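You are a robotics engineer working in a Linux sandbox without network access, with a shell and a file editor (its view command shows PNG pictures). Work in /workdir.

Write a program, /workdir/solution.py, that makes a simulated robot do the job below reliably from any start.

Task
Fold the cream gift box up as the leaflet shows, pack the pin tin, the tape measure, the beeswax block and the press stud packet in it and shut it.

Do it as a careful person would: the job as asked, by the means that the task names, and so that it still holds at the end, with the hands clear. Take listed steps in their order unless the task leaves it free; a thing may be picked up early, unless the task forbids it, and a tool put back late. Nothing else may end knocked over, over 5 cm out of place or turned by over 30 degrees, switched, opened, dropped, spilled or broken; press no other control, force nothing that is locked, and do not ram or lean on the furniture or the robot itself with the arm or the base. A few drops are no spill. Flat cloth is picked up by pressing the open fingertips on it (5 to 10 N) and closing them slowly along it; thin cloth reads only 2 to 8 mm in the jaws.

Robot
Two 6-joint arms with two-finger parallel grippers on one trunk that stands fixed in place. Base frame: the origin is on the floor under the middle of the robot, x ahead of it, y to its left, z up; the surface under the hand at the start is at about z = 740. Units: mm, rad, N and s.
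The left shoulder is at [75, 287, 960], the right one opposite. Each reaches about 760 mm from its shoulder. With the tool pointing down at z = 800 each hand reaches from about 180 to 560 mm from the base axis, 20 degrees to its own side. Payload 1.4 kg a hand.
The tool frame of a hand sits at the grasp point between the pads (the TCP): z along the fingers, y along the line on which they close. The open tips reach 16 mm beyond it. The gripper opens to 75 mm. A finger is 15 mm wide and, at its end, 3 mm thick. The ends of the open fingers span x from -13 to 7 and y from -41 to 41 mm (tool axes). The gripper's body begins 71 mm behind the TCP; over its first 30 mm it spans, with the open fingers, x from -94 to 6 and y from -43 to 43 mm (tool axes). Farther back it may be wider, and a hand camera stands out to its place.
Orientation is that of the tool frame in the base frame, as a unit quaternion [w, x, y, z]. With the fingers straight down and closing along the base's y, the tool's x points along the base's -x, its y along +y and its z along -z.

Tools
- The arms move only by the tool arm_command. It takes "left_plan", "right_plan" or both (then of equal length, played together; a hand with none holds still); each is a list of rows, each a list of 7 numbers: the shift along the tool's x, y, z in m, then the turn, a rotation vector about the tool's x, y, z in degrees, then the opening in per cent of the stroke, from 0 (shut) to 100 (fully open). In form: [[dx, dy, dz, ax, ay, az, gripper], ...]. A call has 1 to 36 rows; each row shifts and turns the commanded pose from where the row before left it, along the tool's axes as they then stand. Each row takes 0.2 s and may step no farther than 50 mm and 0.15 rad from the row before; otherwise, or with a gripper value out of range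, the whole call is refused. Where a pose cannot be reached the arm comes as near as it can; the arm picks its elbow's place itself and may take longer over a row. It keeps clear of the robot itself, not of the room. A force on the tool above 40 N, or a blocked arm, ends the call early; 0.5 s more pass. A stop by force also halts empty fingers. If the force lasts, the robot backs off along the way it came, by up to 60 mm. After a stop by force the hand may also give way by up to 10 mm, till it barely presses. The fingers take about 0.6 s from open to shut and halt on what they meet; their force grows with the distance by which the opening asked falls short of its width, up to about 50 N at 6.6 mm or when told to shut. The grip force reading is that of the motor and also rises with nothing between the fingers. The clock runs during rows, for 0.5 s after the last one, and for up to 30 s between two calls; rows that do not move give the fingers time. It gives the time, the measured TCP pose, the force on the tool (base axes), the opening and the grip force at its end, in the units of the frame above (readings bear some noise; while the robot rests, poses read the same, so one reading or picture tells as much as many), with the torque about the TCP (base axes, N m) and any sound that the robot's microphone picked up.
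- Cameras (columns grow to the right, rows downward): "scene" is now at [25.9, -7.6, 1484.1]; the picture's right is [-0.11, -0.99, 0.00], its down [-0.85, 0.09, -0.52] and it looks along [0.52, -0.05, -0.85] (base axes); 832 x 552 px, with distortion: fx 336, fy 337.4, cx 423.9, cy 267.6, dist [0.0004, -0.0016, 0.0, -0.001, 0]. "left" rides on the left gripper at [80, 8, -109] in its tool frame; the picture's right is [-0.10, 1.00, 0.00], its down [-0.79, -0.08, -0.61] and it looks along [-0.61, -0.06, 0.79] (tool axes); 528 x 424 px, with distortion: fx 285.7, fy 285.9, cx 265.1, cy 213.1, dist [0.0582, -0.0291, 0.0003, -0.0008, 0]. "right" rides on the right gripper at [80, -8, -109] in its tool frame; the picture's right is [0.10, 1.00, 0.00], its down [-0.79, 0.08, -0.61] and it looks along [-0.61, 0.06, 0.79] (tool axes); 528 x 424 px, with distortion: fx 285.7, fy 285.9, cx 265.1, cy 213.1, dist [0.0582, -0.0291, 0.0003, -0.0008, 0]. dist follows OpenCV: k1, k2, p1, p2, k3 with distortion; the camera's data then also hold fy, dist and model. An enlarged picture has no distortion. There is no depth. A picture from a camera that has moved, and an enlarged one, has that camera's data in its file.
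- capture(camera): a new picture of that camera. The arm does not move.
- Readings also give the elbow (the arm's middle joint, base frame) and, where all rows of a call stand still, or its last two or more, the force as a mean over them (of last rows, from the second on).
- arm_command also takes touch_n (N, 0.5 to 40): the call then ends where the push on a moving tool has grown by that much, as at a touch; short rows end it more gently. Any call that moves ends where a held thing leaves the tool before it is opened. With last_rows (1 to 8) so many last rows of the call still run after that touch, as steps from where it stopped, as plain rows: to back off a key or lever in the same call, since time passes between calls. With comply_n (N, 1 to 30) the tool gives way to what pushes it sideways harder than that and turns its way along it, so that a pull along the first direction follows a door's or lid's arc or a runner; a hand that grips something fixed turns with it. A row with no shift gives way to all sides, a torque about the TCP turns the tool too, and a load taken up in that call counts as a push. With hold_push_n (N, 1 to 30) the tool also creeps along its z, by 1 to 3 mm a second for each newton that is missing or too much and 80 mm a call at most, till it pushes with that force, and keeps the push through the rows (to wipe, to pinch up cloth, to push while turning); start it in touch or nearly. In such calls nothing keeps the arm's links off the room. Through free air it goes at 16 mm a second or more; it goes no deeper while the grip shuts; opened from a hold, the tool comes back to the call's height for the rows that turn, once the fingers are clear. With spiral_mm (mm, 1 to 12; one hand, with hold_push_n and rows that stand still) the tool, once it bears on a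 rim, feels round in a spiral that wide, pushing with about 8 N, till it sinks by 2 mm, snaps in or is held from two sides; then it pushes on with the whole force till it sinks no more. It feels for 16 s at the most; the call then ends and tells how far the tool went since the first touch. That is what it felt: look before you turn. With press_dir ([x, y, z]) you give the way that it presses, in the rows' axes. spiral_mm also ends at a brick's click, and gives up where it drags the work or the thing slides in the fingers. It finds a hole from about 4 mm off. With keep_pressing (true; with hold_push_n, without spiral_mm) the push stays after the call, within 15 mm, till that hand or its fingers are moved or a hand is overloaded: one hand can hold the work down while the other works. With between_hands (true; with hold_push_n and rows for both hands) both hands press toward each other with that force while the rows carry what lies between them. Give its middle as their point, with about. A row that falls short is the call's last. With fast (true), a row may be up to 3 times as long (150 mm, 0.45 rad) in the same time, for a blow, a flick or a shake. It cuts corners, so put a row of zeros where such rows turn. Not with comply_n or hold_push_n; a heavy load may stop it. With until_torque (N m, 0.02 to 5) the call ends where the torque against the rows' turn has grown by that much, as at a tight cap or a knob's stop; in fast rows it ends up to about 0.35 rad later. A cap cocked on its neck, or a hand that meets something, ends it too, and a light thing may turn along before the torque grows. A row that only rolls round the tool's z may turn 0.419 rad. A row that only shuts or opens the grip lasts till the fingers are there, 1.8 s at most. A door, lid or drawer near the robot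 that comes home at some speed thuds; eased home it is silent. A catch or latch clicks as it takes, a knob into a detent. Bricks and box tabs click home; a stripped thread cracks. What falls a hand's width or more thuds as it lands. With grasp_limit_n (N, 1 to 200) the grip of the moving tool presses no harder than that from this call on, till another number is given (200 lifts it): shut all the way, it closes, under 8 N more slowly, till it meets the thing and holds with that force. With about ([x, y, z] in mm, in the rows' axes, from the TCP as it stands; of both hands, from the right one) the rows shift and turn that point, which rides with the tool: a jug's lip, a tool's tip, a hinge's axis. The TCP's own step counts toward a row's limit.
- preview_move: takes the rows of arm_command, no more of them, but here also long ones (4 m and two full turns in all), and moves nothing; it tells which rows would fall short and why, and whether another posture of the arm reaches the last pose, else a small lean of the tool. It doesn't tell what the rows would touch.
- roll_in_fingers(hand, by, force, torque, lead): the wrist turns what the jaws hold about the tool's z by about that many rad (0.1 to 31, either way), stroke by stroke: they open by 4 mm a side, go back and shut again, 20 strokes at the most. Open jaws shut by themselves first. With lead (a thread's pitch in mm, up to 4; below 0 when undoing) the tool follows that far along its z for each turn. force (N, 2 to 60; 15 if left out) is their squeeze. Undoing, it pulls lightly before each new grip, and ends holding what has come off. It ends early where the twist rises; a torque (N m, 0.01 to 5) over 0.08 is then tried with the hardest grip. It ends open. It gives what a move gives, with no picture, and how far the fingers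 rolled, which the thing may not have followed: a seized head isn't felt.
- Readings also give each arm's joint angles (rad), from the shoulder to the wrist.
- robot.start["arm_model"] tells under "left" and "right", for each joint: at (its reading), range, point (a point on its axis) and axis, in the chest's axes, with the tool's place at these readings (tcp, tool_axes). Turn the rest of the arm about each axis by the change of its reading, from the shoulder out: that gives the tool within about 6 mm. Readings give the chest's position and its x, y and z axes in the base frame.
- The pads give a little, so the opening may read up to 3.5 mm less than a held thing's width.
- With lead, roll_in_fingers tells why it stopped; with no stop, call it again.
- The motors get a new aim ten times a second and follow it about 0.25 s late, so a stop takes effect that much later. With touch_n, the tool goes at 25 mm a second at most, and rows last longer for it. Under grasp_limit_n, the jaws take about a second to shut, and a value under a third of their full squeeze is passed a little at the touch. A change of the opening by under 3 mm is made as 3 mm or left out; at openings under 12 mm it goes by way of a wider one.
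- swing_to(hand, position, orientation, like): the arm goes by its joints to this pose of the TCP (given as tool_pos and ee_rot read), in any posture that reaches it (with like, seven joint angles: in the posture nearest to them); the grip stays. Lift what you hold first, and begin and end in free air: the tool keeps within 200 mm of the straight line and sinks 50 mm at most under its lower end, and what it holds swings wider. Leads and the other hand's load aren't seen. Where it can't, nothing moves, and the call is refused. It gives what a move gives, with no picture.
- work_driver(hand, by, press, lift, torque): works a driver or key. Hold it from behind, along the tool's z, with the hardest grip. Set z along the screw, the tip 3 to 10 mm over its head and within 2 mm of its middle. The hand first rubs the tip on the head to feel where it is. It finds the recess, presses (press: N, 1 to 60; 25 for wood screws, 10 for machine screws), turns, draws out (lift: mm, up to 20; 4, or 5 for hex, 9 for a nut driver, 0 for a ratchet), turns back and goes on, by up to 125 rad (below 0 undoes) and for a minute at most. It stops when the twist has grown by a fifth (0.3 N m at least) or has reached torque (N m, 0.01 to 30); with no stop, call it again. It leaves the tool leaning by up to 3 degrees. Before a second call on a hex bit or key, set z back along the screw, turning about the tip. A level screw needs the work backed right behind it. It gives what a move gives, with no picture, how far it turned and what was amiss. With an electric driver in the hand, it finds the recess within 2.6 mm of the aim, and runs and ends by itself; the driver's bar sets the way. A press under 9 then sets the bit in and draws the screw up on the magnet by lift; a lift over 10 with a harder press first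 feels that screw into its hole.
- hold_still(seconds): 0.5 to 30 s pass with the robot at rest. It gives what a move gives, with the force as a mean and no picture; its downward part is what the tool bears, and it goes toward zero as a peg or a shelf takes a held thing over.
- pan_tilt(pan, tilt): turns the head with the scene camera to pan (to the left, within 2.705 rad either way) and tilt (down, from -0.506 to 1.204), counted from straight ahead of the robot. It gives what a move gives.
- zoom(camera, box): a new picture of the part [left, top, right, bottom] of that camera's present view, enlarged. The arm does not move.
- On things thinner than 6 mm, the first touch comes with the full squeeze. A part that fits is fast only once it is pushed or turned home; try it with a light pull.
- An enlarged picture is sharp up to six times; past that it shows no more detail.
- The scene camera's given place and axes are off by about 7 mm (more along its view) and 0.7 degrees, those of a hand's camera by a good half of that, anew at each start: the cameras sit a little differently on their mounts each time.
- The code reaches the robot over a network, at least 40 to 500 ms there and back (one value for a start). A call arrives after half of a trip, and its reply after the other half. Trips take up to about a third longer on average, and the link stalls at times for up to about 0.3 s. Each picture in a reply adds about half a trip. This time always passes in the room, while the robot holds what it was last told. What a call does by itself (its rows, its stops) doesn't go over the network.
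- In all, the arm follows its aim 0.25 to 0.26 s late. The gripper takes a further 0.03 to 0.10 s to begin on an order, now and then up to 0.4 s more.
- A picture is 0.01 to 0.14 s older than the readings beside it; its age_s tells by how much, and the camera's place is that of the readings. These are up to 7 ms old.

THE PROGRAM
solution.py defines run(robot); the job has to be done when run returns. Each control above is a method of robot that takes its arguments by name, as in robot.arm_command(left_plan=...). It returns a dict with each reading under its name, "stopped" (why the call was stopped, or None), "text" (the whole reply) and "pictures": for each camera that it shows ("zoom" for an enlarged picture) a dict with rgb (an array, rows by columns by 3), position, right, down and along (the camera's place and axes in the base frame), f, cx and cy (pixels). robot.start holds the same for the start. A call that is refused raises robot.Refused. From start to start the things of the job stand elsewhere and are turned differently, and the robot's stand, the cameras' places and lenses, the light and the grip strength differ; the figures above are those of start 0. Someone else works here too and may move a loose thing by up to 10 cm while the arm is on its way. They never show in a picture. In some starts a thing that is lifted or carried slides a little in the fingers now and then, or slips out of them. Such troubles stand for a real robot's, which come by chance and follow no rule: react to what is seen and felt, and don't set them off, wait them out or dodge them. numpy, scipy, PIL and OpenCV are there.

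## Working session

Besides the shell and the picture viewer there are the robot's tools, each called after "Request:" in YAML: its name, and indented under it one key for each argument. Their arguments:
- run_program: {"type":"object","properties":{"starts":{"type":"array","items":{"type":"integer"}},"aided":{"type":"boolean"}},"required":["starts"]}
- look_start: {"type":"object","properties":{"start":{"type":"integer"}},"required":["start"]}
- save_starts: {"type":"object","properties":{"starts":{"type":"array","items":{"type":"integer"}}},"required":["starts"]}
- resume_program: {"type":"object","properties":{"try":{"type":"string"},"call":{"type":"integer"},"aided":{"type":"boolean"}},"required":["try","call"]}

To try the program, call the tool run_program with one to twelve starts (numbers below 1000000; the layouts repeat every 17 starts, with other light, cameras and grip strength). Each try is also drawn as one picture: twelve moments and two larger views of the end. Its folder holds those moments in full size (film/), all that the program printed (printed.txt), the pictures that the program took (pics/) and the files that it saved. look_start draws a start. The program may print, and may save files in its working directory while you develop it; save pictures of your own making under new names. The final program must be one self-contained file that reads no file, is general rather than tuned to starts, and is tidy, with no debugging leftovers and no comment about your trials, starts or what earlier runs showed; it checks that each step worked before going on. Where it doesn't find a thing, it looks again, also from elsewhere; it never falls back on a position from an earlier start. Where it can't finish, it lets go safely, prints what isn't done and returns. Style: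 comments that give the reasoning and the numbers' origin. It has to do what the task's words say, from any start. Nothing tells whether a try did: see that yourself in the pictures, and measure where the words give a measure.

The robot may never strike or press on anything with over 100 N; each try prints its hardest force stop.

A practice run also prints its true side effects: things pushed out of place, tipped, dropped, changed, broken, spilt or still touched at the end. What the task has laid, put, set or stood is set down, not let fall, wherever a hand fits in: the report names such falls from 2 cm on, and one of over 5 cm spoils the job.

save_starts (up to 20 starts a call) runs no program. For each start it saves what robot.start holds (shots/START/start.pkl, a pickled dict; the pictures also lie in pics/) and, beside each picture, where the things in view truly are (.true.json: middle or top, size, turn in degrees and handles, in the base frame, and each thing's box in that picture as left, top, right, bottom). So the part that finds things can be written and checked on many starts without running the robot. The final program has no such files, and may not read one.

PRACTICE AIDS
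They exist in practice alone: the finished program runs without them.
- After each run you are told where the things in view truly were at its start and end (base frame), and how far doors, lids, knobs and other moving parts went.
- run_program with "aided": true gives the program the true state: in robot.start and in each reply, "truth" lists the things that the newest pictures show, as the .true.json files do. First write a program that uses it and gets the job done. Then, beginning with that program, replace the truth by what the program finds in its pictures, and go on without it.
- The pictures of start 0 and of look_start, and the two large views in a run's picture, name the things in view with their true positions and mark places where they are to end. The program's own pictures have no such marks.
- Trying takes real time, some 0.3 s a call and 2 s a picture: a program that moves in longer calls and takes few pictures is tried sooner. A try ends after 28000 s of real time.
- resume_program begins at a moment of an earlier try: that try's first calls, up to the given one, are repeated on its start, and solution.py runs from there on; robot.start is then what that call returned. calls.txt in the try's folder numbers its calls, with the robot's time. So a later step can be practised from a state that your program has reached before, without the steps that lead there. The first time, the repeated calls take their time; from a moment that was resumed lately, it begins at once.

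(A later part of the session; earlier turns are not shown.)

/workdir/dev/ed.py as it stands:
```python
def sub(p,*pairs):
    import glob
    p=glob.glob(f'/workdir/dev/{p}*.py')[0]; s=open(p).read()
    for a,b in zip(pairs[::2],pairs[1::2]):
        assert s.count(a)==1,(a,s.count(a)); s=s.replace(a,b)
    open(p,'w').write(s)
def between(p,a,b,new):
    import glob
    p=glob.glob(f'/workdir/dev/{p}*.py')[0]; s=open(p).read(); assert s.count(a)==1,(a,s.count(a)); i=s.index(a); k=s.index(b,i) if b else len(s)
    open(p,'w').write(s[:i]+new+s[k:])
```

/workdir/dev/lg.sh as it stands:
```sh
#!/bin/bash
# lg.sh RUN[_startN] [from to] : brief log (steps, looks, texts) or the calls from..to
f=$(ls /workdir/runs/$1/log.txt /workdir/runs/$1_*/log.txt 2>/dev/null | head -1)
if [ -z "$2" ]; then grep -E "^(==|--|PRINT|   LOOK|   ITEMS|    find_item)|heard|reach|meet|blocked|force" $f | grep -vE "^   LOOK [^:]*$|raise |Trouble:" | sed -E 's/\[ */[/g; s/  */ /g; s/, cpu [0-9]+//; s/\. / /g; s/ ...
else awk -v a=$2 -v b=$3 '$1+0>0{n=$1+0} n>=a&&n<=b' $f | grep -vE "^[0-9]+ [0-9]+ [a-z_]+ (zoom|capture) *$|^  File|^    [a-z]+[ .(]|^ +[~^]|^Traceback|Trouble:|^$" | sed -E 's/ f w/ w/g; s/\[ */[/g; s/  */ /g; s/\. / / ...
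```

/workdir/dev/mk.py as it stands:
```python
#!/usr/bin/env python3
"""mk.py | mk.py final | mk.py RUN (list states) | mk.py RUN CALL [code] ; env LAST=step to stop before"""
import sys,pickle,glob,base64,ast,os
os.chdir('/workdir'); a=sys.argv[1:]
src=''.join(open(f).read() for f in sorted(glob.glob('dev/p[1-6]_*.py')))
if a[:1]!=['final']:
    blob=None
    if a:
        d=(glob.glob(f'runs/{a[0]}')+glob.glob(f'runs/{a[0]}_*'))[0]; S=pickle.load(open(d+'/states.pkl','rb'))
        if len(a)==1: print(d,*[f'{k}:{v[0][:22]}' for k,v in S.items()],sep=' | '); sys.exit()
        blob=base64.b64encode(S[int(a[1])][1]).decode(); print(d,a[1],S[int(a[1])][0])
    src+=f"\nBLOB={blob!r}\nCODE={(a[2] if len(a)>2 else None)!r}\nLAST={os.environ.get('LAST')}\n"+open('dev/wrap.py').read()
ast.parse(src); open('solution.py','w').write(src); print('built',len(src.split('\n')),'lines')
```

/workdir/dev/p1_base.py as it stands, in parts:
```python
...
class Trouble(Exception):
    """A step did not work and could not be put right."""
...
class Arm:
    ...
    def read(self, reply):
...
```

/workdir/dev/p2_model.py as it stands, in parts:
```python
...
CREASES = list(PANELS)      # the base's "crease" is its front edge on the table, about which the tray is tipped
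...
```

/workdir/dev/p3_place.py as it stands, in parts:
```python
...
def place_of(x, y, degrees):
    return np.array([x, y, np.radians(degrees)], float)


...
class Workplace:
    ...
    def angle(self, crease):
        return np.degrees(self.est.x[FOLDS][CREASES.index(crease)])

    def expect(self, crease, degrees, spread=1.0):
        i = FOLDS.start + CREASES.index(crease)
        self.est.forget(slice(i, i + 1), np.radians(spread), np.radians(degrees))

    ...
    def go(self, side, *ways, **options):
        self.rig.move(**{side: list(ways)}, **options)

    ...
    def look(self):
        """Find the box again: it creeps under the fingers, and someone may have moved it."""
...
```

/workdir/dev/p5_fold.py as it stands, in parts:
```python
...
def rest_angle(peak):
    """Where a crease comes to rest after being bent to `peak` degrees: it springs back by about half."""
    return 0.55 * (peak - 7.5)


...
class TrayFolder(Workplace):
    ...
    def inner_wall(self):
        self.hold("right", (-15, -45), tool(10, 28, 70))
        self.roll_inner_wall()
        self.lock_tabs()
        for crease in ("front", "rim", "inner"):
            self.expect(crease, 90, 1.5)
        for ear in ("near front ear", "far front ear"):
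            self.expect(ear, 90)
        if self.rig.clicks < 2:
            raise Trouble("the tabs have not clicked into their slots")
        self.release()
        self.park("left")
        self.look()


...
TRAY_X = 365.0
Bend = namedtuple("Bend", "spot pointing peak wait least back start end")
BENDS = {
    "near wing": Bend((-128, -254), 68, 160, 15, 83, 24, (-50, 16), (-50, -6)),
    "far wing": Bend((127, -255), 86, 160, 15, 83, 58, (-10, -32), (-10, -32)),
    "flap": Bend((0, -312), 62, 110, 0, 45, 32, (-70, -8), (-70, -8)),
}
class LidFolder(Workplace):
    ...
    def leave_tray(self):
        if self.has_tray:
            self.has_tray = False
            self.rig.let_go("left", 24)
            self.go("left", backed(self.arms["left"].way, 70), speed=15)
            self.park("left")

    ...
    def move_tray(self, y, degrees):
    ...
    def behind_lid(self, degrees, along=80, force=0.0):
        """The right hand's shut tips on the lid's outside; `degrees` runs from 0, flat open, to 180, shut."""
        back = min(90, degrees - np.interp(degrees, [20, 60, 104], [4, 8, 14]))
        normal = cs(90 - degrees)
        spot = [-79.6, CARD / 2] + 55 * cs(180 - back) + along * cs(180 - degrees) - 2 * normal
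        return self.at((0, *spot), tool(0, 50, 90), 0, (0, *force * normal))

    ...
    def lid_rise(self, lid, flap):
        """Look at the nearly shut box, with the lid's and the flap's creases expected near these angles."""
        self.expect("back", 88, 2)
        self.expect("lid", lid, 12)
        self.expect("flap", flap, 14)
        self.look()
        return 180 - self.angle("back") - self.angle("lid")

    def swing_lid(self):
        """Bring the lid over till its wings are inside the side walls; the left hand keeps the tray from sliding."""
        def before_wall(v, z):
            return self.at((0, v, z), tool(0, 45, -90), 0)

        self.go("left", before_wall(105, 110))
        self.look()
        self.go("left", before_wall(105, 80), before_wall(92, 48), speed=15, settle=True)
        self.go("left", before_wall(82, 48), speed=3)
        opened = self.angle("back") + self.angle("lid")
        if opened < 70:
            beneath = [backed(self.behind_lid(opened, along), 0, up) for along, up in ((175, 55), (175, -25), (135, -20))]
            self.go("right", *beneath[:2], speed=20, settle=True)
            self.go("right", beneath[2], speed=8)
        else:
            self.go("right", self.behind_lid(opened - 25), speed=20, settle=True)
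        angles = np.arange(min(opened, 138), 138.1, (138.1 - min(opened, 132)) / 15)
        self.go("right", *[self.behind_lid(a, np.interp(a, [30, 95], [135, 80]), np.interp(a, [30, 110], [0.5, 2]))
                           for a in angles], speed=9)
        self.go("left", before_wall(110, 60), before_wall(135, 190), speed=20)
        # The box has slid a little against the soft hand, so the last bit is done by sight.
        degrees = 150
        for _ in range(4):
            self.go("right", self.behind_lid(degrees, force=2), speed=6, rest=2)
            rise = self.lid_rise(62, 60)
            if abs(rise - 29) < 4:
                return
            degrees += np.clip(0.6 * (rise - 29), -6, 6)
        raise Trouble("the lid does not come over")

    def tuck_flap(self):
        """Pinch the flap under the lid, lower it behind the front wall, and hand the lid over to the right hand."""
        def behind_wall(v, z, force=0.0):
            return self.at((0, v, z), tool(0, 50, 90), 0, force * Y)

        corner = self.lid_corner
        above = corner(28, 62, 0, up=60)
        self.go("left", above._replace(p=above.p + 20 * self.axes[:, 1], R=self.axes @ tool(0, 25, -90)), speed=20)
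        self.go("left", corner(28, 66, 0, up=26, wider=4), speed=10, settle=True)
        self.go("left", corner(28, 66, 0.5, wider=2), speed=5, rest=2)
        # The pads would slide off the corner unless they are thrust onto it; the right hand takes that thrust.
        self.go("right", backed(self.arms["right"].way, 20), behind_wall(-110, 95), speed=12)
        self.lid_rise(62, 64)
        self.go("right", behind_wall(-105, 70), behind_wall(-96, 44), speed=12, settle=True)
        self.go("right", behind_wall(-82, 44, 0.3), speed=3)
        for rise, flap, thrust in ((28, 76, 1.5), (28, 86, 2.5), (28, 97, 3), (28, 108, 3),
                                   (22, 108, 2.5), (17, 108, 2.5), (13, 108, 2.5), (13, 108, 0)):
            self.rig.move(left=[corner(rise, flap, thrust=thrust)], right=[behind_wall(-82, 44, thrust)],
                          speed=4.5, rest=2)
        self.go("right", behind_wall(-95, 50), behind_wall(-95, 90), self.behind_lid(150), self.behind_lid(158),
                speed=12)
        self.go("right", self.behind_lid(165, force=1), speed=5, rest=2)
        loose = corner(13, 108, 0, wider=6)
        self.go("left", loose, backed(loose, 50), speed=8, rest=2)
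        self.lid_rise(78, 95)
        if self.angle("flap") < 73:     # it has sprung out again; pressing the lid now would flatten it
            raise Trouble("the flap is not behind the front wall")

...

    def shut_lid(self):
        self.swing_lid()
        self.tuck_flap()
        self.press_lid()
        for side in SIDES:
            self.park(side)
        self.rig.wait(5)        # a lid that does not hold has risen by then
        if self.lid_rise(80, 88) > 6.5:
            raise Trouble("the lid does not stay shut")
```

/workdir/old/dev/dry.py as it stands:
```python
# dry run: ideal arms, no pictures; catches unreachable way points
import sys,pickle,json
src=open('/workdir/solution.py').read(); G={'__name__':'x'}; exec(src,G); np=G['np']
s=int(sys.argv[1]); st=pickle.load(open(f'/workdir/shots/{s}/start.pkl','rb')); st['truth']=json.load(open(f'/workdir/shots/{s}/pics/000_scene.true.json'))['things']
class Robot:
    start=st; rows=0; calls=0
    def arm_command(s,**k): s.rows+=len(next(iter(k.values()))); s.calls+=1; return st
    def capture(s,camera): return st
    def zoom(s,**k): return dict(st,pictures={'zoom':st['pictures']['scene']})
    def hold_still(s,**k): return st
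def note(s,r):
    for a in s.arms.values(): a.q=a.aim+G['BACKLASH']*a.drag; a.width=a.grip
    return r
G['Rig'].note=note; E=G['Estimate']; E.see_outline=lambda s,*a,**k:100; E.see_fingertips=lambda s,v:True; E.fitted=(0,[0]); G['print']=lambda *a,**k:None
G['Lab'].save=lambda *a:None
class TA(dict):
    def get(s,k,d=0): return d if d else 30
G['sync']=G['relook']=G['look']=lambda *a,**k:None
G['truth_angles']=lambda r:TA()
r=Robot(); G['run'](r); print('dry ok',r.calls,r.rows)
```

View /workdir/m1.png

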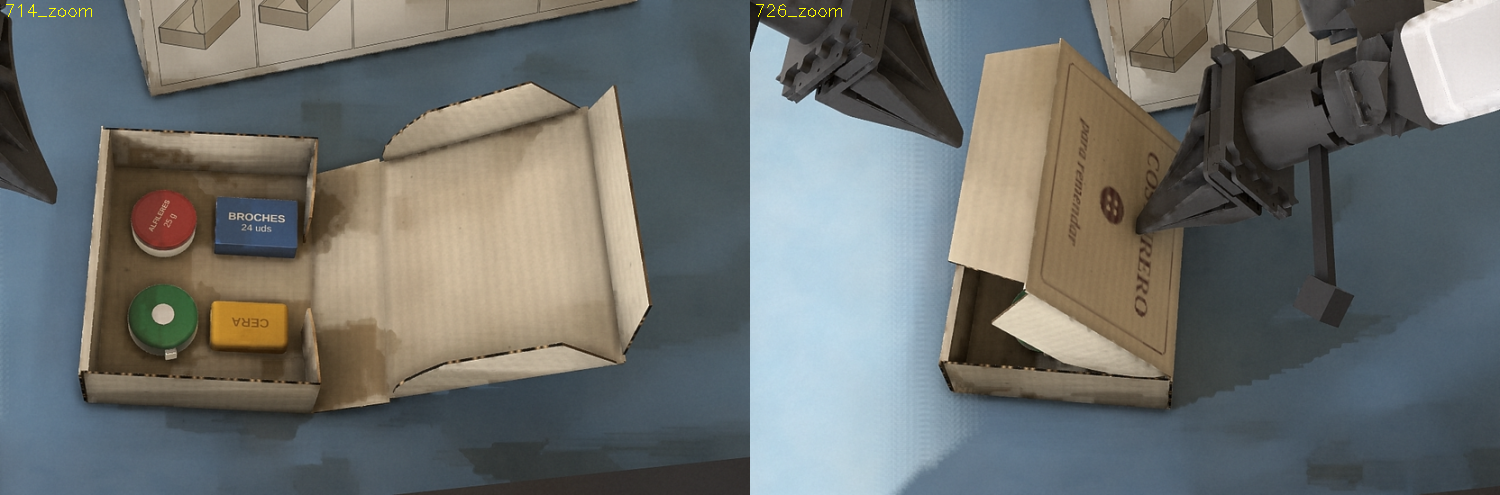

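```bash
cd /workdir; cat > /tmp/e7.py <<'E'
exec(open('/workdir/dev/ed.py').read())
between('p5','''        angles = np.arange(min(opened, 138)''','    def tuck_flap(','''        self.go("right", *[self.behind_lid(a, np.interp(a, [30, 95], [135, 80]), np.interp(a, [30, 110], [0.5, 2]))
                           for a in np.linspace(min(opened, 135), 142, 16)], speed=9)
        # The box slides a little against the soft hand, so the last bit is done by sight.
        degrees = 150
        for _ in range(5):
            self.go("right", self.behind_lid(degrees, force=2), speed=6, rest=2)
            rise = self.lid_rise(62, 60)
            if abs(rise - 29) < 4:
                break
            degrees += np.clip(0.6 * (rise - 29), -4, 4)
        else:
            raise Trouble("the lid does not come over")
        # The push is now steep enough for the table's friction to hold the box.
        self.go("left", before_wall(95, 48), speed=4)
        self.go("left", before_wall(115, 55), before_wall(140, 190), speed=20)
        if abs(self.lid_rise(62, 60) - 29) > 8:
            raise Trouble("the box has slid from under the lid")

''')
sub('p5','''    def shut_lid(self):
        self.swing_lid()
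''','''    def shut_lid(self):
        if self.angle("back") > 70:     # an attempt has failed, and the lid has probably sprung open again
            for crease, degrees in (("back", 42), ("lid", rest_angle(self.angle("lid"))), ("flap", 58)):
                self.expect(crease, degrees, 12)
            self.look()
        off = self.place - place_of(TRAY_X, *BENDS["flap"].end)
        if np.linalg.norm(off[:2]) > 35 or abs(off[2]) > 0.2:
            self.move_tray(*BENDS["flap"].end)
            self.leave_tray()
        self.swing_lid()
''','''        for crease in ("front", "rim", "inner"):
            self.expect(crease, 90, 1.5)
        for ear in ("near front ear", "far front ear"):
            self.expect(ear, 90)
''','''        for crease in CREASES:
            if crease in ("near", "far", "front", "rim", "inner") or "ear" in crease.split():
                self.expect(crease, 90, 1.5)
''','"near wing": Bend((-128, -254), 68, 160, 15,','"near wing": Bend((-128, -254), 68, 164, 15,','"far wing": Bend((127, -255), 86, 160, 15,','"far wing": Bend((127, -255), 86, 161, 15,')
E
python3 /tmp/e7.py; python3 dev/dry.py 380 14 21; W=150 dev/lg.sh 075_start9 350 464 | grep -E "LOOK|roll_inner|lock_tabs|==" | cut -c1-140 | tail -48
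```

```text
shut the lid
dry 278 2345
14 raise_lid hands=27(wrist-finger)@1639 rslab=39(cam)@1637 rlim=6(j4)@1633
15 bend rlim=4(j6)@1682
 LOOK [368.1 -110.3 9.9] d[1.1 0.7 -0.1] nbe:96>96/96
 LOOK [368.1 -110.2 9.9] d[1.1 0.8 -0.1] nbe:96>96/96
 LOOK [368 -110.3 9.9] d[1 0.7 -0.1] nbe:96>95/96
 LOOK [368.1 -110.3 9.7] d[1.1 0.7 -0.3] nfe:90>97/96 nbe:95>95/96
== STEP 11 fold in the far front ear (call 381, cpu 5)
 LOOK [367.8 -110.3 9.6] d[0.8 0.7 0.6] ffe:90>104/96 nfe:97>97/96 nbe:95>96/96
== STEP 12 fold up the front wall (call 404, cpu 7)
 LOOK [367.1 -110.6 9.6] d[1.1 0.4 0.6] front:30>39/38 ffe:104>104/96 nfe:97>81/96 nbe:96>96/96
== STEP 13 roll the inner wall over and lock its tabs (call 425, cpu 9)
-- roll_inner_wall (call 425)
426 roll_inner_wall L[-4 207 103] e[-3.6 4 -4.5] w7.9 
427 roll_inner_wall L[0 188 38] e[-0.5 -0.3 -1.6] w7.9 
428 roll_inner_wall L[-1 189 37] e[-1.4 0.7 -2.4] w7.9 
429 roll_inner_wall L[-1 188 38] e[-0.7 0.7 -0.7] w7.9 
430 roll_inner_wall L[0 83 89] e[0.5 -0.5 1.4] f[0 -1.8 -0.3] w7.7 inner=3 rim=4 front=89
431 roll_inner_wall L[1 76 86] e[0.6 -1.1 1.5] f[0 -2.1 -0.9] w22.9 inner=10 rim=11 front=91
432 roll_inner_wall L[1 73 83] e[0.6 -3 2.6] f[0 -2.8 -1.7] w30.8 inner=14 rim=16
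433 roll_inner_wall L[1 69 78] e[0.8 -6.7 2.7] f[0 -3.1 -2.8] w40.7 rim=27 nfe=97
434 roll_inner_wall L[1 67 71] e[1.4 -8.5 2.3] f[0 -2.5 -3.4] w49.9 rim=38 nfe=98
435 roll_inner_wall L[1 64 65] e[0.9 -8.2 0.8] f[0 -1.7 -4 ] w49.9 rim=50 nfe=96
436 roll_inner_wall L[1 61 57] e[0.6 -5.7 -0.6] f[0 -1.5 -4.4] w49.9 rim=64 ffe=98 far=85
437 roll_inner_wall L[0 63 51] e[0.4 1.2 -1.9] f[0 -1.5 -4.5] w40.0 rim=78 inner=13 ffe=99 far=88
438 roll_inner_wall L[0 64 46] e[0.3 1.9 0.3] f[0 -1.5 -4.3] w37.0 rim=87 inner=16 ffe=97 far=90
439 roll_inner_wall L[0 65 41] e[0.3 1.4 1.3] f[0 -1.5 -4 ] w33.9 rim=100 inner=15 ffe=94 nfe=94 near=91 far=91
440 roll_inner_wall L[0 66 39] e[0.2 0.5 4.4] f[0 -1.5 -3.6] w31.0 rim=102 inner=20 ffe=93 nfe=93
441 roll_inner_wall L[1 69 23] e[1.2 2 -5.5] f[0 -1.5 -7 ] w25.3 inner=47 rim=103 ffe=92 nfe=92
442 roll_inner_wall L[2 69 7] e[1.8 1.8 -10.9] f[0 -1.5 -8 ] w25.3 inner=56
443 roll_inner_wall L[2 72 7] e[1.7 1.6 2.5] f[0 -1.5 -2 ] w20.0 inner=81 front=89 rim=84 ffe=90 nfe=90 stopped in row 5 (left hand): the he
444 roll_inner_wall L[2 71 8] e[1.5 0.8 2.5] f[0 -1.5 -2 ] w20.0 R[-19 -47 1] e[-4.8 -1.9 -1.6] f[0 0 -14] w0.0 
445 roll_inner_wall L[2 72 8] e[2.1 0.2 2.9] f[0 -1.5 -2 ] w16.3 inner=88 rim=81
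446 roll_inner_wall L[3 74 5] e[3.1 0.4 0.3] f[0 -1.5 -2 ] w12.1 front=90 inner=106 rim=73 stopped in row 3 (left hand): the held thing left
447 roll_inner_wall L[3 74 6] e[2.9 -0.4 0.6] f[0 -1.5 -2 ] w12.3 R[-19 -47 1] e[-4.9 -2.5 -1.5] f[0 0 -14] w0.0 
448 roll_inner_wall L[3 75 4] e[3 -0.6 -0.6] f[0 -1.5 -2 ] w8.6 
449 roll_inner_wall L[4 77 4] e[3.6 -1.3 -0.7] f[0 -1.5 -2 ] w6.2 inner=107
450 roll_inner_wall L[4 77 4] e[4 -3.1 -0.7] f[0 -1.5 -2 ] w6.2 
-- lock_tabs (call 450)
451 lock_tabs L[5 78 4] e[-0.4 0.4 -0.7] w6.2 
452 lock_tabs L[4 78 4] e[-0.5 0.7 -0.8] w14.1 inner=106
453 lock_tabs L[-1 81 13] e[-0.9 3.3 -0.8] w14.1 
454 lock_tabs L[-1 80 14] e[-1.3 2.5 -0.1] w6.2 inner=106 rim=74
455 lock_tabs L[-1 79 13] e[-0.9 2.1 1.2] f[0 0 -5] w6.2 
456 lock_tabs L[-1 79 12] e[-0.9 2.3 0.4] f[0 0 -10] w6.2 inner=105 rim=75
457 lock_tabs L[-1 80 10] e[-1.3 2.4 -2.3] f[0 0 -15] w6.6 inner=92 rim=88 heard: click, click
458 lock_tabs L[-2 79 11] e[0.6 -0.7 2 ] w6.4 
459 lock_tabs L[-1 79 11] e[0.7 -0.6 2.1] w24.2 
460 lock_tabs L[1 77 90] e[0.6 0.9 0.4] w24.2 
 LOOK [367.5 -111.3 9.4] d[0.5 0.7 0.4] far:86>86/91 nbe:96>96/96
== STEP 14 fold up the back wall with the lid (call 464, cpu 10)Traceback (most recent call last):
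  File "/workdir/dev/dry.py", line 26, in <module>
    try: f()
         ~^^
  File "sol", line 1809, in shut_lid
  File "sol", line 1751, in swing_lid
Trouble: the lid does not come over
```

```bash
cd /workdir && ls dev && wc -l dev/p*.py && python3 dev/mk.py && wc -l solution.py
```

```text
coll.py
dbg.py
dry.py
ed.py
evl.py
geo.py
jl.py
jstat.py
lab.py
lg.sh
mk.py
mont.py
ov.py
p1_base.py
p2_model.py
p3_place.py
p4_items.py
p5_fold.py
p6_run.py
pic.py
sc.py
t0.py
topview.py
v1.py
wrap.py
x1.py
x2.py
x3.py
x4.py
x5.py
x6.py
  299 dev/p1_base.py
  441 dev/p2_model.py
  260 dev/p3_place.py
  205 dev/p4_items.py
  612 dev/p5_fold.py
   60 dev/p6_run.py
   10 dev/pic.py
 1887 total
built 2003 lines
2002 solution.py
```

```bash
cd /workdir && cat dev/p6_run.py && cat dev/mk.py && cat dev/wrap.py
```

```text
# ---------------------------------------------------------------- the job

class Job(Packer, TrayFolder, LidFolder):

    def steps(self):
        """What is to be done, in the leaflet's order, with the packing before the lid is shut."""
        return [
            ("find the flat box", self.find_blank),
            ("calibrate the arms", self.calibrate),
            ("choose the place of work", self.choose_place),
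            ("clear the place of work", self.clear_table),
            ("slide the box there", self.slide_blank),
            ("calibrate the arms there", self.calibrate),
            *[(f"fold up the {wall} side wall", partial(self.side_wall, wall)) for wall in ("near", "far")],
            *[(f"fold in the {wall} {end} ear", partial(self.ear, f"{wall} {end} ear"))
              for end in ("back", "front") for wall in ("near", "far")],
            ("fold up the front wall", self.start_front_wall),
            ("roll the inner wall over and lock its tabs", self.inner_wall),
            ("fold up the back wall with the lid", self.raise_lid),
            *[(f"fold in the lid's {panel}", partial(self.lid_panel, panel)) for panel in BENDS],
            ("let go of the tray", self.leave_tray),
            ("pack the four things", self.pack),
            ("shut the lid", self.shut_lid),
        ]

    def stand_back(self):
        """Set down what is carried, take all load off the box, and draw both hands out of it."""
        if self.still_held():
            way = self.arms["left"].way
            self.put(way.p[:2], way.R, 0.0, [way.p])
        self.holder, self.has_tray = None, False
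        for side, arm in self.arms.items():
            self.rig.let_go(side, min(75, arm.width + 16))
        for side, arm in self.arms.items():
            if arm.way.p[2] < TABLE_Z + 110:
                ways = backed(arm.way, 40), backed(arm.way, 20, 20), backed(arm.way, 0, 40)
                self.go(side, next(filter(arm.can, ways), arm.way), speed=10)
            self.park(side)


def run(robot):
    job = Job(robot)
    steps = job.steps()
    for index, (name, step) in enumerate(steps):
        for _ in range(3):
            try:
                step()
                break
            except (Trouble, robot.Refused) as trouble:
                print(f"Trying to {name}: {trouble}")
            try:
                job.stand_back()
            except (Trouble, robot.Refused) as trouble:
                print(f"Standing back: {trouble}")
        else:
            print("Not done: " + "; ".join(name for name, _ in steps[index:]))
            return
    print("The box is folded, packed and shut.")
#!/usr/bin/env python3
"""mk.py | mk.py final | mk.py RUN (list states) | mk.py RUN CALL [code] ; env LAST=step to stop before"""
import sys,pickle,glob,base64,ast,os
os.chdir('/workdir'); a=sys.argv[1:]
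src=''.join(open(f).read() for f in sorted(glob.glob('dev/p[1-6]_*.py')))
if a[:1]!=['final']:
    blob=None
    if a:
        d=(glob.glob(f'runs/{a[0]}')+glob.glob(f'runs/{a[0]}_*'))[0]; S=pickle.load(open(d+'/states.pkl','rb'))
        if len(a)==1: print(d,*[f'{k}:{v[0][:22]}' for k,v in S.items()],sep=' | '); sys.exit()
        blob=base64.b64encode(S[int(a[1])][1]).decode(); print(d,a[1],S[int(a[1])][0])
    src+=f"\nBLOB={blob!r}\nCODE={(a[2] if len(a)>2 else None)!r}\nLAST={os.environ.get('LAST')}\n"+open('dev/wrap.py').read()
ast.parse(src); open('solution.py','w').write(src); print('built',len(src.split('\n')),'lines')


# ================================================================ dev wrapper
import base64, pickle, sys, time, traceback
np.set_printoptions(precision=1, suppress=True, linewidth=250)
TN={'back wall':'back','front wall':'front','right side':'near','left side':'far','wall top':'rim','inner wall':'inner','right back ear':'near back ear','right front ear':'near front ear','left back ear':'far back ear','left front ear':'far front ear','right lid wing':'near wing','left lid wing':'far wing','lid':'lid','lid flap':'flap'}
SHORT={k:(''.join(w[0] for w in k.split()) if ' ' in k else k) for k in CREASES}
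LOGF=open('log.txt','w'); STATES={}; LOOKS=[]; G={}
def log(*a): print(*a,file=LOGF,flush=True)
_print=print
def print(*a,**k):
    _print(*a,**k)
    if 'file' not in k: log('PRINT',*a)
class Spy:
    def __init__(s,r,n): s.r,s.n,s.t,s.ang,s.place,s.things,s.pending=r,n,0,{},None,{},None; s.take(r.start)
    def take(s,r):
        s.t=r.get('t') or s.t; ch={}
        for t in r.get('truth',[]):
            if t['name']=='cream gift box': s.place=np.array([*t['centre'][:2],t['yaw']%360-180,t['tilt']])
            elif 'now' in t:
                k=TN[t['name'][15:]]
                if abs(t['now']-s.ang.get(k,0))>0.7: ch[k]=s.ang[k]=t['now']
            elif t['name'] in ITEMS: s.things[t['name']]=t
        return ch
    def flush(s):
        if s.pending is None: return
        (k,kw,r,who,ch),s.pending=s.pending,None; job=G.get('job'); o=''
        for h in SIDES:
            if h+'_plan' in kw:
                a=job.arms[h]; A=job.axes; o+=f"{h[0].upper()}{job.where(h).round().astype(int)} e{(a.pose()[0]-a.way.p)@A} f{a.way.push@A if a.way.push.any() else ''} w{a.width:.1f} "
        txt=[l[:150] for l in r.get('text','').split('\n') if l.strip() and not l.startswith(('t:','left_','right_','chest','head','truth','picture','left joints','right joints','stops so far'))] if k in('arm_command','hold_still') else []
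        log(s.n,f'{s.t:.0f}',who,k if k!='arm_command' else '',o,*[f'{SHORT[c]}={v:.0f}' for c,v in ch.items()],*txt)
    def __getattr__(s,k):
        f=getattr(s.r,k)
        if k in('Refused','start'): return f
        def g(**kw):
            s.flush(); fr=sys._getframe(1)
            while fr.f_code.co_name in('move','go','settle','wait','picture','zoom','shut','let_go','<listcomp>','<dictcomp>'): fr=fr.f_back
            r=f(**kw); s.n+=1; s.pending=(k,kw,r,fr.f_code.co_name,s.take(r)); return r
        return g
def enc(o):
    if isinstance(o,(Way,Sighting)): return ('@'+type(o).__name__,tuple(o))
    if isinstance(o,View): return ('@View',dict({k:v for k,v in o.__dict__.items() if k in('camera','f','centre','dist','p','R')},rgb=np.zeros((*o.rgb.shape[:2],0))))
    if isinstance(o,Arm): return ('@Arm',enc(o.__dict__))
    if isinstance(o,dict): return {k:enc(v) for k,v in o.items()}
    return o
def dec(o):
    if isinstance(o,dict): return {k:dec(v) for k,v in o.items()}
    if isinstance(o,tuple) and o and isinstance(o[0],str) and o[0].startswith('@'):
        c=globals()[o[0][1:]]
        if c in(Way,Sighting): return c(*o[1])
        n=c.__new__(c); n.__dict__.update(dec(o[1])); return n
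    return o
def snap(job): return pickle.dumps((enc({k:v for k,v in job.__dict__.items() if k not in('robot','rig','est')}),job.est.x,job.est.P,job.rig.clicks,G.get('step',0),job.robot.n,job.robot.ang))
def restore(job,robot,blob):
    d,x,P,clicks,G['first'],n,ang=pickle.loads(blob); job.__dict__.update(dec(d)); job.robot=robot; robot.n=n; robot.ang=dict(ang,**robot.ang)
    job.rig=Rig.__new__(Rig); job.rig.robot,job.rig.arms,job.rig.clicks=robot,job.arms,clicks; job.est=Estimate(job.rig); job.est.x,job.est.P=x,P; job.est.seen=x[FOLDS].copy(); job.__dict__.setdefault('later_goal',job.goal)
_Job=Job
class Job(_Job):
    def __init__(s,robot):
        G['job']=s
        if BLOB: restore(s,robot,base64.b64decode(BLOB))
        else: _Job.__init__(s,robot)
    def steps(s):
        def wrap(i,name,f):
            def g():
                G['step']=i; s.robot.flush(); log(f'== STEP {i} {name} (call {s.robot.n}, cpu {time.process_time():.0f})'); STATES[s.robot.n]=(name,snap(s))
                try: f()
                except Exception: s.robot.flush(); log(traceback.format_exc(limit=-4)); raise
            return name,g
        out=[wrap(i,*x) for i,x in enumerate(_Job.steps(s))][G.get('first',0):LAST]
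        if CODE: out[0]=wrap(G.get('first',0),'custom',lambda:exec(CODE,globals(),{'job':s}))
        return out
    def look(s):
        sp=s.robot; spread=np.sqrt(np.diag(s.est.P))[FOLDS]; before=s.est.x[FOLDS].copy()
        try: _Job.look(s)
        finally:
            sp.flush(); o=f'   LOOK {s.place*[1,1,57.3]}'
            if sp.place is not None: o+=f' d{s.place*[1,1,57.3]-sp.place[:3]}'+(f' tilt{sp.place[3]}' if sp.place[3] else '')
            log(o,*[f'{SHORT[k]}:{np.degrees(b):.0f}>{s.angle(k):.0f}/{sp.ang.get(k,0):.0f}' for k,d,b in zip(CREASES,spread,before) if d>.04 or abs(s.angle(k)-sp.ang.get(k,s.angle(k)))>5])
    def see_items(s):
        try: return _Job.see_items(s)
        finally:
            s.robot.flush(); T=s.robot.things
            log('   ITEMS',*[f"{k.split()[0]}{v.xy}{v.yaw:.0f} s{v.score:.2f}"+(f" d{v.xy-T[k]['centre'][:2]}" if k in T else '') for k,v in s.items.items()])
def marked(name):
    f=getattr(_Job,name)
    def g(s,*a,**k):
        s.robot.flush(); log(f'-- {name}',*[x for x in a if isinstance(x,(str,int))],f'(call {s.robot.n})'); STATES.setdefault(s.robot.n,(name,snap(s))); return f(s,*a,**k)
    setattr(Job,name,g)
for _n in 'lift_wall push_wall fold_ear roll_inner_wall lock_tabs bend swing_lid tuck_flap press_lid pick put stand_back'.split(): marked(_n)
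def spied(name):
    f=getattr(Estimate,name)
    def g(s,view,*a,**k):
        job=G['job']; sp=job.robot; rec=dict(fn=name,n=sp.n,state=snap(job),place=sp.place,things=dict(sp.things),camera=view.camera,args=[tuple(x) if isinstance(x,tuple) else x for x in a],kw=k)
        r=f(s,view,*a,**k); who=sys._getframe(1).f_code.co_name
        if who!='see_box': LOOKS.append(rec)
        if who in('calibrate','pick','find_blank'):
            sp.flush(); log('   ',name,r if name!='find_item' or r is None else f"{r.xy} {r.yaw} s{r.score:.2f}",*([(s.x[OFFSET[view.camera]]*1000).round(),s.x[PLACE]*[1,1,57.3]] if name=='see_outline' else []))
        return r
    setattr(Estimate,name,g)
for _n in('see_box','see_outline','find_item'): spied(_n)
_note=Rig.note
JLOG=[]; ROWS={h:[] for h in SIDES}
_row=Arm.row
def row(s,a,b,grip):
    if sys._getframe(1).f_code.co_name!='<genexpr>': ROWS[s.side].append(b.copy())
    return _row(s,a,b,grip)
Arm.row=row
def note(s,r):
    _note(s,r); sp=s.robot
    for h,a in s.arms.items():
        JLOG.append(dict(n=sp.n,who=sp.pending and sp.pending[3],side=h,rows=np.array(ROWS[h]),command=a.command.copy(),aim=a.aim.copy(),drag=a.drag.copy(),q=a.q.copy(),lead=a.lead.copy(),push=a.way.push,width=a.width,force=a.force,stopped=r.get('stopped'),z=a.pose()[0][2]-TABLE_Z,settle=sys._getframe(2).f_code.co_name=='settle')); ROWS[h]=[]
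    sp.flush(); return r
Rig.note=note
_run=run
def run(robot):
    sp=Spy(robot,0)
    try: _run(sp)
    finally:
        sp.flush(); pickle.dump(STATES,open('states.pkl','wb')); pickle.dump(LOOKS,open('looks.pkl','wb')); pickle.dump(JLOG,open('joints.pkl','wb')); _print(f'calls {sp.n} t {sp.t:.0f} cpu {time.process_time():.0f}')
```

Request:
run_program:
  starts: [0,1,2,4,5,6,7,8,10,13]
  aided: true

```text
start 0: the program ran to its end; ended at 1054 s after 550 calls; force stops 0; side effects: none; picture: runs/076_start0/film.png
truly, at the start (base frame, mm): cream gift box middle [353.0, -239.0, 741.0], turned 156.0 degrees; pin tin middle [259.0, 216.0, 749.0], turned -103.0 degrees; cream gift box inside top [352.0, -240.0, 742.0], turned 156.0 degrees; tape measure middle [350.0, 31.0, 750.0], turned 169.0 degrees; beeswax block middle [366.0, 111.0, 749.0], turned 59.0 degrees; press stud packet middle [510.0, 11.0, 749.0], turned 54.0 degrees; cream gift box back wall middle [309.0, -336.0, 741.0], turned to -0.0 degrees (shut 90.0, open 0.0); cream gift box front wall middle [397.0, -141.0, 741.0], turned to -0.0 degrees (shut 90.0, open 0.0); cream gift box right side middle [240.0, -187.0, 741.0], turned to -0.0 degrees (shut 90.0, open 0.0); cream gift box left side middle [466.0, -290.0, 741.0], turned to -0.0 degrees (shut 90.0, open 0.0); cream gift box wall top middle [410.0, -114.0, 741.0], turned to -0.0 degrees (shut 90.0, open 0.0); cream gift box right back ear middle [197.0, -285.0, 741.0], turned to 0.0 degrees (shut 90.0, open 0.0); cream gift box right front ear middle [285.0, -91.0, 741.0], turned to -0.0 degrees (shut 90.0, open 0.0); cream gift box left back ear middle [421.0, -387.0, 741.0], turned to 0.0 degrees (shut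 90.0, open 0.0); cream gift box left front ear middle [509.0, -193.0, 741.0], turned to -0.0 degrees (shut 90.0, open 0.0); cream gift box inner wall middle [422.0, -87.0, 741.0], turned to -0.0 degrees (shut 90.0, open 0.0)
truly, at the end (base frame, mm): cream gift box middle [374.0, -11.0, 741.0], turned 152.0 degrees; pin tin middle [259.0, 216.0, 749.0], turned -103.0 degrees; cream gift box inside top [374.0, -12.0, 742.0], turned 152.0 degrees; tape measure middle [494.0, 149.0, 750.0], turned -164.0 degrees; beeswax block middle [359.0, 168.0, 749.0], turned 67.0 degrees; press stud packet middle [440.0, 220.0, 749.0], turned 79.0 degrees; cream gift box lid flap middle [239.0, -268.0, 832.0], turned to -8.9 degrees (shut 90.0, open 0.0); cream gift box left lid wing middle [381.0, -243.0, 797.0], turned to 0.0 degrees (shut 90.0, open 0.0); cream gift box lid middle [282.0, -187.0, 796.0], turned to -2.4 degrees (shut 90.0, open 0.0); cream gift box wall top middle [410.0, 58.0, 796.0], turned to 88.2 degrees (shut 90.0, open 0.0); cream gift box front wall middle [411.0, 60.0, 769.0], turned to 89.5 degrees (shut 90.0, open 0.0); cream gift box right lid wing middle [202.0, -139.0, 817.0], turned to 89.3 degrees (shut 90.0, open 0.0); cream gift box inner wall middle [409.0, 56.0, 769.0], turned to 91.0 degrees (shut 90.0, open 0.0); cream gift box right side middle [290.0, 34.0, 769.0], turned to 90.7 degrees (shut 90.0, open 0.0); cream gift box left front ear middle [469.0, 27.0, 768.0], turned to 89.8 degrees (shut 90.0, open 0.0); cream gift box left back ear middle [398.0, -108.0, 768.0], turned to 94.4 degrees (shut 90.0, open 0.0)
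truly, parts that move: cream gift box back wall turns from 90 (shut) to 0 (open) degrees: -0 at the start, -2.3 to 90.5 on the way, 26.1 at the end; cream gift box front wall turns from 90 (shut) to 0 (open) degrees: -0 at the start, -4.2 to 90.6 on the way, 89.5 at the end; cream gift box right side turns from 90 (shut) to 0 (open) degrees: -0 at the start, -0 to 155.5 on the way, 90.7 at the end; cream gift box left side turns from 90 (shut) to 0 (open) degrees: -0 at the start, -0 to 151.4 on the way, 90.5 at the end; cream gift box wall top turns from 90 (shut) to 0 (open) degrees: -0 at the start, -0 to 102.1 on the way, 88.2 at the end; cream gift box right back ear turns from 90 (shut) to 0 (open) degrees: 0 at the start, -52.1 to 155 on the way, 91.5 at the end; cream gift box right front ear turns from 90 (shut) to 0 (open) degrees: -0 at the start, -51.9 to 160.8 on the way, 89.9 at the end; cream gift box left back ear turns from 90 (shut) to 0 (open) degrees: 0 at the start, -33.6 to 160.4 on the way, 94.4 at the end
Trying to fold in the lid's far wing: the left hand is held up by something
Trying to fold in the lid's far wing: the tray does not follow the hand
Trying to fold in the lid's far wing: the left hand is held up by something
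Not done: fold in the lid's far wing; fold in the lid's flap; let go of the tray; pack the four things; shut the lid
calls 550 t 1054 cpu 44

start 1: the program ran to its end; ended at 1134 s after 480 calls; force stops 0; side effects: none; picture: runs/076_start1/film.png
truly, at the start (base frame, mm): cream gift box middle [390.0, -72.0, 741.0], turned -171.0 degrees; pin tin middle [363.0, 257.0, 749.0], turned -130.0 degrees; cream gift box inside top [390.0, -73.0, 742.0], turned -171.0 degrees; tape measure middle [277.0, 201.0, 750.0], turned 71.0 degrees; beeswax block middle [636.0, 234.0, 749.0], turned 78.0 degrees; press stud packet middle [453.0, 190.0, 749.0], turned 133.0 degrees; cream gift box right front ear middle [251.0, 14.0, 741.0], turned to -0.0 degrees (shut 90.0, open 0.0); cream gift box right side middle [268.0, -91.0, 741.0], turned to 0.0 degrees (shut 90.0, open 0.0); cream gift box front wall middle [373.0, 34.0, 741.0], turned to -0.0 degrees (shut 90.0, open 0.0); cream gift box inner wall middle [364.0, 93.0, 741.0], turned to -0.0 degrees (shut 90.0, open 0.0); cream gift box wall top middle [368.0, 64.0, 741.0], turned to -0.0 degrees (shut 90.0, open 0.0); cream gift box right back ear middle [285.0, -196.0, 741.0], turned to 0.0 degrees (shut 90.0, open 0.0); cream gift box back wall middle [407.0, -177.0, 741.0], turned to -0.0 degrees (shut 90.0, open 0.0); cream gift box left front ear middle [495.0, 53.0, 741.0], turned to -0.0 degrees (shut 90.0, open 0.0); cream gift box left side middle [512.0, -52.0, 741.0], turned to 0.0 degrees (shut 90.0, open 0.0); cream gift box right lid wing middle [311.0, -301.0, 741.0], turned to 0.0 degrees (shut 90.0, open 0.0)
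truly, at the end (base frame, mm): cream gift box middle [368.0, -12.0, 741.0], turned 154.0 degrees; pin tin middle [363.0, 257.0, 749.0], turned -130.0 degrees; cream gift box inside top [367.0, -13.0, 742.0], turned 154.0 degrees; tape measure middle [277.0, 201.0, 750.0], turned 71.0 degrees; beeswax block middle [636.0, 234.0, 749.0], turned 78.0 degrees; press stud packet middle [453.0, 190.0, 749.0], turned 133.0 degrees; cream gift box lid flap middle [241.0, -271.0, 838.0], turned to -8.2 degrees (shut 90.0, open 0.0); cream gift box left lid wing middle [382.0, -242.0, 800.0], turned to 0.0 degrees (shut 90.0, open 0.0); cream gift box lid middle [281.0, -189.0, 799.0], turned to -1.4 degrees (shut 90.0, open 0.0); cream gift box right lid wing middle [200.0, -143.0, 820.0], turned to 88.0 degrees (shut 90.0, open 0.0); cream gift box wall top middle [402.0, 58.0, 796.0], turned to 88.5 degrees (shut 90.0, open 0.0); cream gift box front wall middle [403.0, 60.0, 769.0], turned to 89.5 degrees (shut 90.0, open 0.0); cream gift box inner wall middle [401.0, 55.0, 769.0], turned to 90.8 degrees (shut 90.0, open 0.0); cream gift box right side middle [282.0, 30.0, 769.0], turned to 90.8 degrees (shut 90.0, open 0.0); cream gift box back wall middle [322.0, -105.0, 753.0], turned to 26.9 degrees (shut 90.0, open 0.0); cream gift box left back ear middle [394.0, -108.0, 768.0], turned to 94.6 degrees (shut 90.0, open 0.0)
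truly, parts that move: cream gift box right front ear turns from 90 (shut) to 0 (open) degrees: -0 at the start, -60.6 to 162.2 on the way, 90 at the end; cream gift box right side turns from 90 (shut) to 0 (open) degrees: 0 at the start, 0 to 157.9 on the way, 90.8 at the end; cream gift box front wall turns from 90 (shut) to 0 (open) degrees: -0 at the start, -4.5 to 90.6 on the way, 89.5 at the end; cream gift box inner wall turns from 90 (shut) to 0 (open) degrees: -0 at the start, -0 to 106.4 on the way, 90.8 at the end; cream gift box wall top turns from 90 (shut) to 0 (open) degrees: -0 at the start, -0 to 102.7 on the way, 88.5 at the end; cream gift box right back ear turns from 90 (shut) to 0 (open) degrees: 0 at the start, -60.5 to 161 on the way, 95 at the end; cream gift box back wall turns from 90 (shut) to 0 (open) degrees: -0 at the start, -1.4 to 90.5 on the way, 26.9 at the end; cream gift box left front ear turns from 90 (shut) to 0 (open) degrees: -0 at the start, -35.5 to 163.4 on the way, 90 at the end
Trying to fold in the lid's far wing: the left hand is held up by something
Trying to fold in the lid's far wing: the left hand is held up by something
Trying to fold in the lid's far wing: the left hand is held up by something
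Not done: fold in the lid's far wing; fold in the lid's flap; let go of the tray; pack the four things; shut the lid
calls 480 t 1134 cpu 40

start 2: the program ran to its end; ended at 1606 s after 694 calls; force stops 0; side effects: none; picture: runs/076_start2/film.png
truly, at the start (base frame, mm): cream gift box middle [373.0, -191.0, 741.0], turned 143.0 degrees; pin tin middle [315.0, 43.0, 749.0], turned 147.0 degrees; cream gift box inside top [372.0, -192.0, 742.0], turned 143.0 degrees; tape measure middle [368.0, 205.0, 750.0], turned 140.0 degrees; beeswax block middle [280.0, 205.0, 749.0], turned 14.0 degrees; press stud packet middle [487.0, 67.0, 749.0], turned -156.0 degrees; cream gift box right side middle [274.0, -116.0, 741.0], turned to 0.0 degrees (shut 90.0, open 0.0); cream gift box right back ear middle [211.0, -201.0, 741.0], turned to 0.0 degrees (shut 90.0, open 0.0); cream gift box back wall middle [309.0, -276.0, 741.0], turned to -0.0 degrees (shut 90.0, open 0.0); cream gift box right front ear middle [339.0, -31.0, 741.0], turned to -0.0 degrees (shut 90.0, open 0.0); cream gift box front wall middle [438.0, -105.0, 741.0], turned to -0.0 degrees (shut 90.0, open 0.0); cream gift box wall top middle [456.0, -81.0, 741.0], turned to -0.0 degrees (shut 90.0, open 0.0); cream gift box right lid wing middle [153.0, -293.0, 741.0], turned to 0.0 degrees (shut 90.0, open 0.0); cream gift box inner wall middle [473.0, -58.0, 741.0], turned to -0.0 degrees (shut 90.0, open 0.0); cream gift box left side middle [472.0, -265.0, 741.0], turned to 0.0 degrees (shut 90.0, open 0.0); cream gift box lid middle [246.0, -359.0, 741.0], turned to -0.0 degrees (shut 90.0, open 0.0)
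truly, at the end (base frame, mm): cream gift box middle [366.0, -71.0, 741.0], turned 173.0 degrees; tape measure middle [334.0, -39.0, 752.0], turned 56.0 degrees; press stud packet middle [401.0, -109.0, 751.0], turned 83.0 degrees; cream gift box back wall middle [356.0, -151.0, 769.0], turned to 88.0 degrees (shut 90.0, open 0.0); cream gift box right back ear middle [290.0, -139.0, 768.0], turned to 89.7 degrees (shut 90.0, open 0.0); box leaflet middle [666.0, -341.0, 873.0], turned -92.0 degrees; cream gift box wall top middle [376.0, 6.0, 796.0], turned to 88.1 degrees (shut 90.0, open 0.0); cream gift box right front ear middle [310.0, 15.0, 768.0], turned to 89.6 degrees (shut 90.0, open 0.0); cream gift box front wall middle [377.0, 8.0, 769.0], turned to 89.5 degrees (shut 90.0, open 0.0); cream gift box inner wall middle [376.0, 3.0, 769.0], turned to 91.2 degrees (shut 90.0, open 0.0); cream gift box lid flap middle [376.0, 0.0, 766.0], turned to 85.6 degrees (shut 90.0, open 0.0); cream gift box lid middle [366.0, -76.0, 793.0], turned to 94.3 degrees (shut 90.0, open 0.0)
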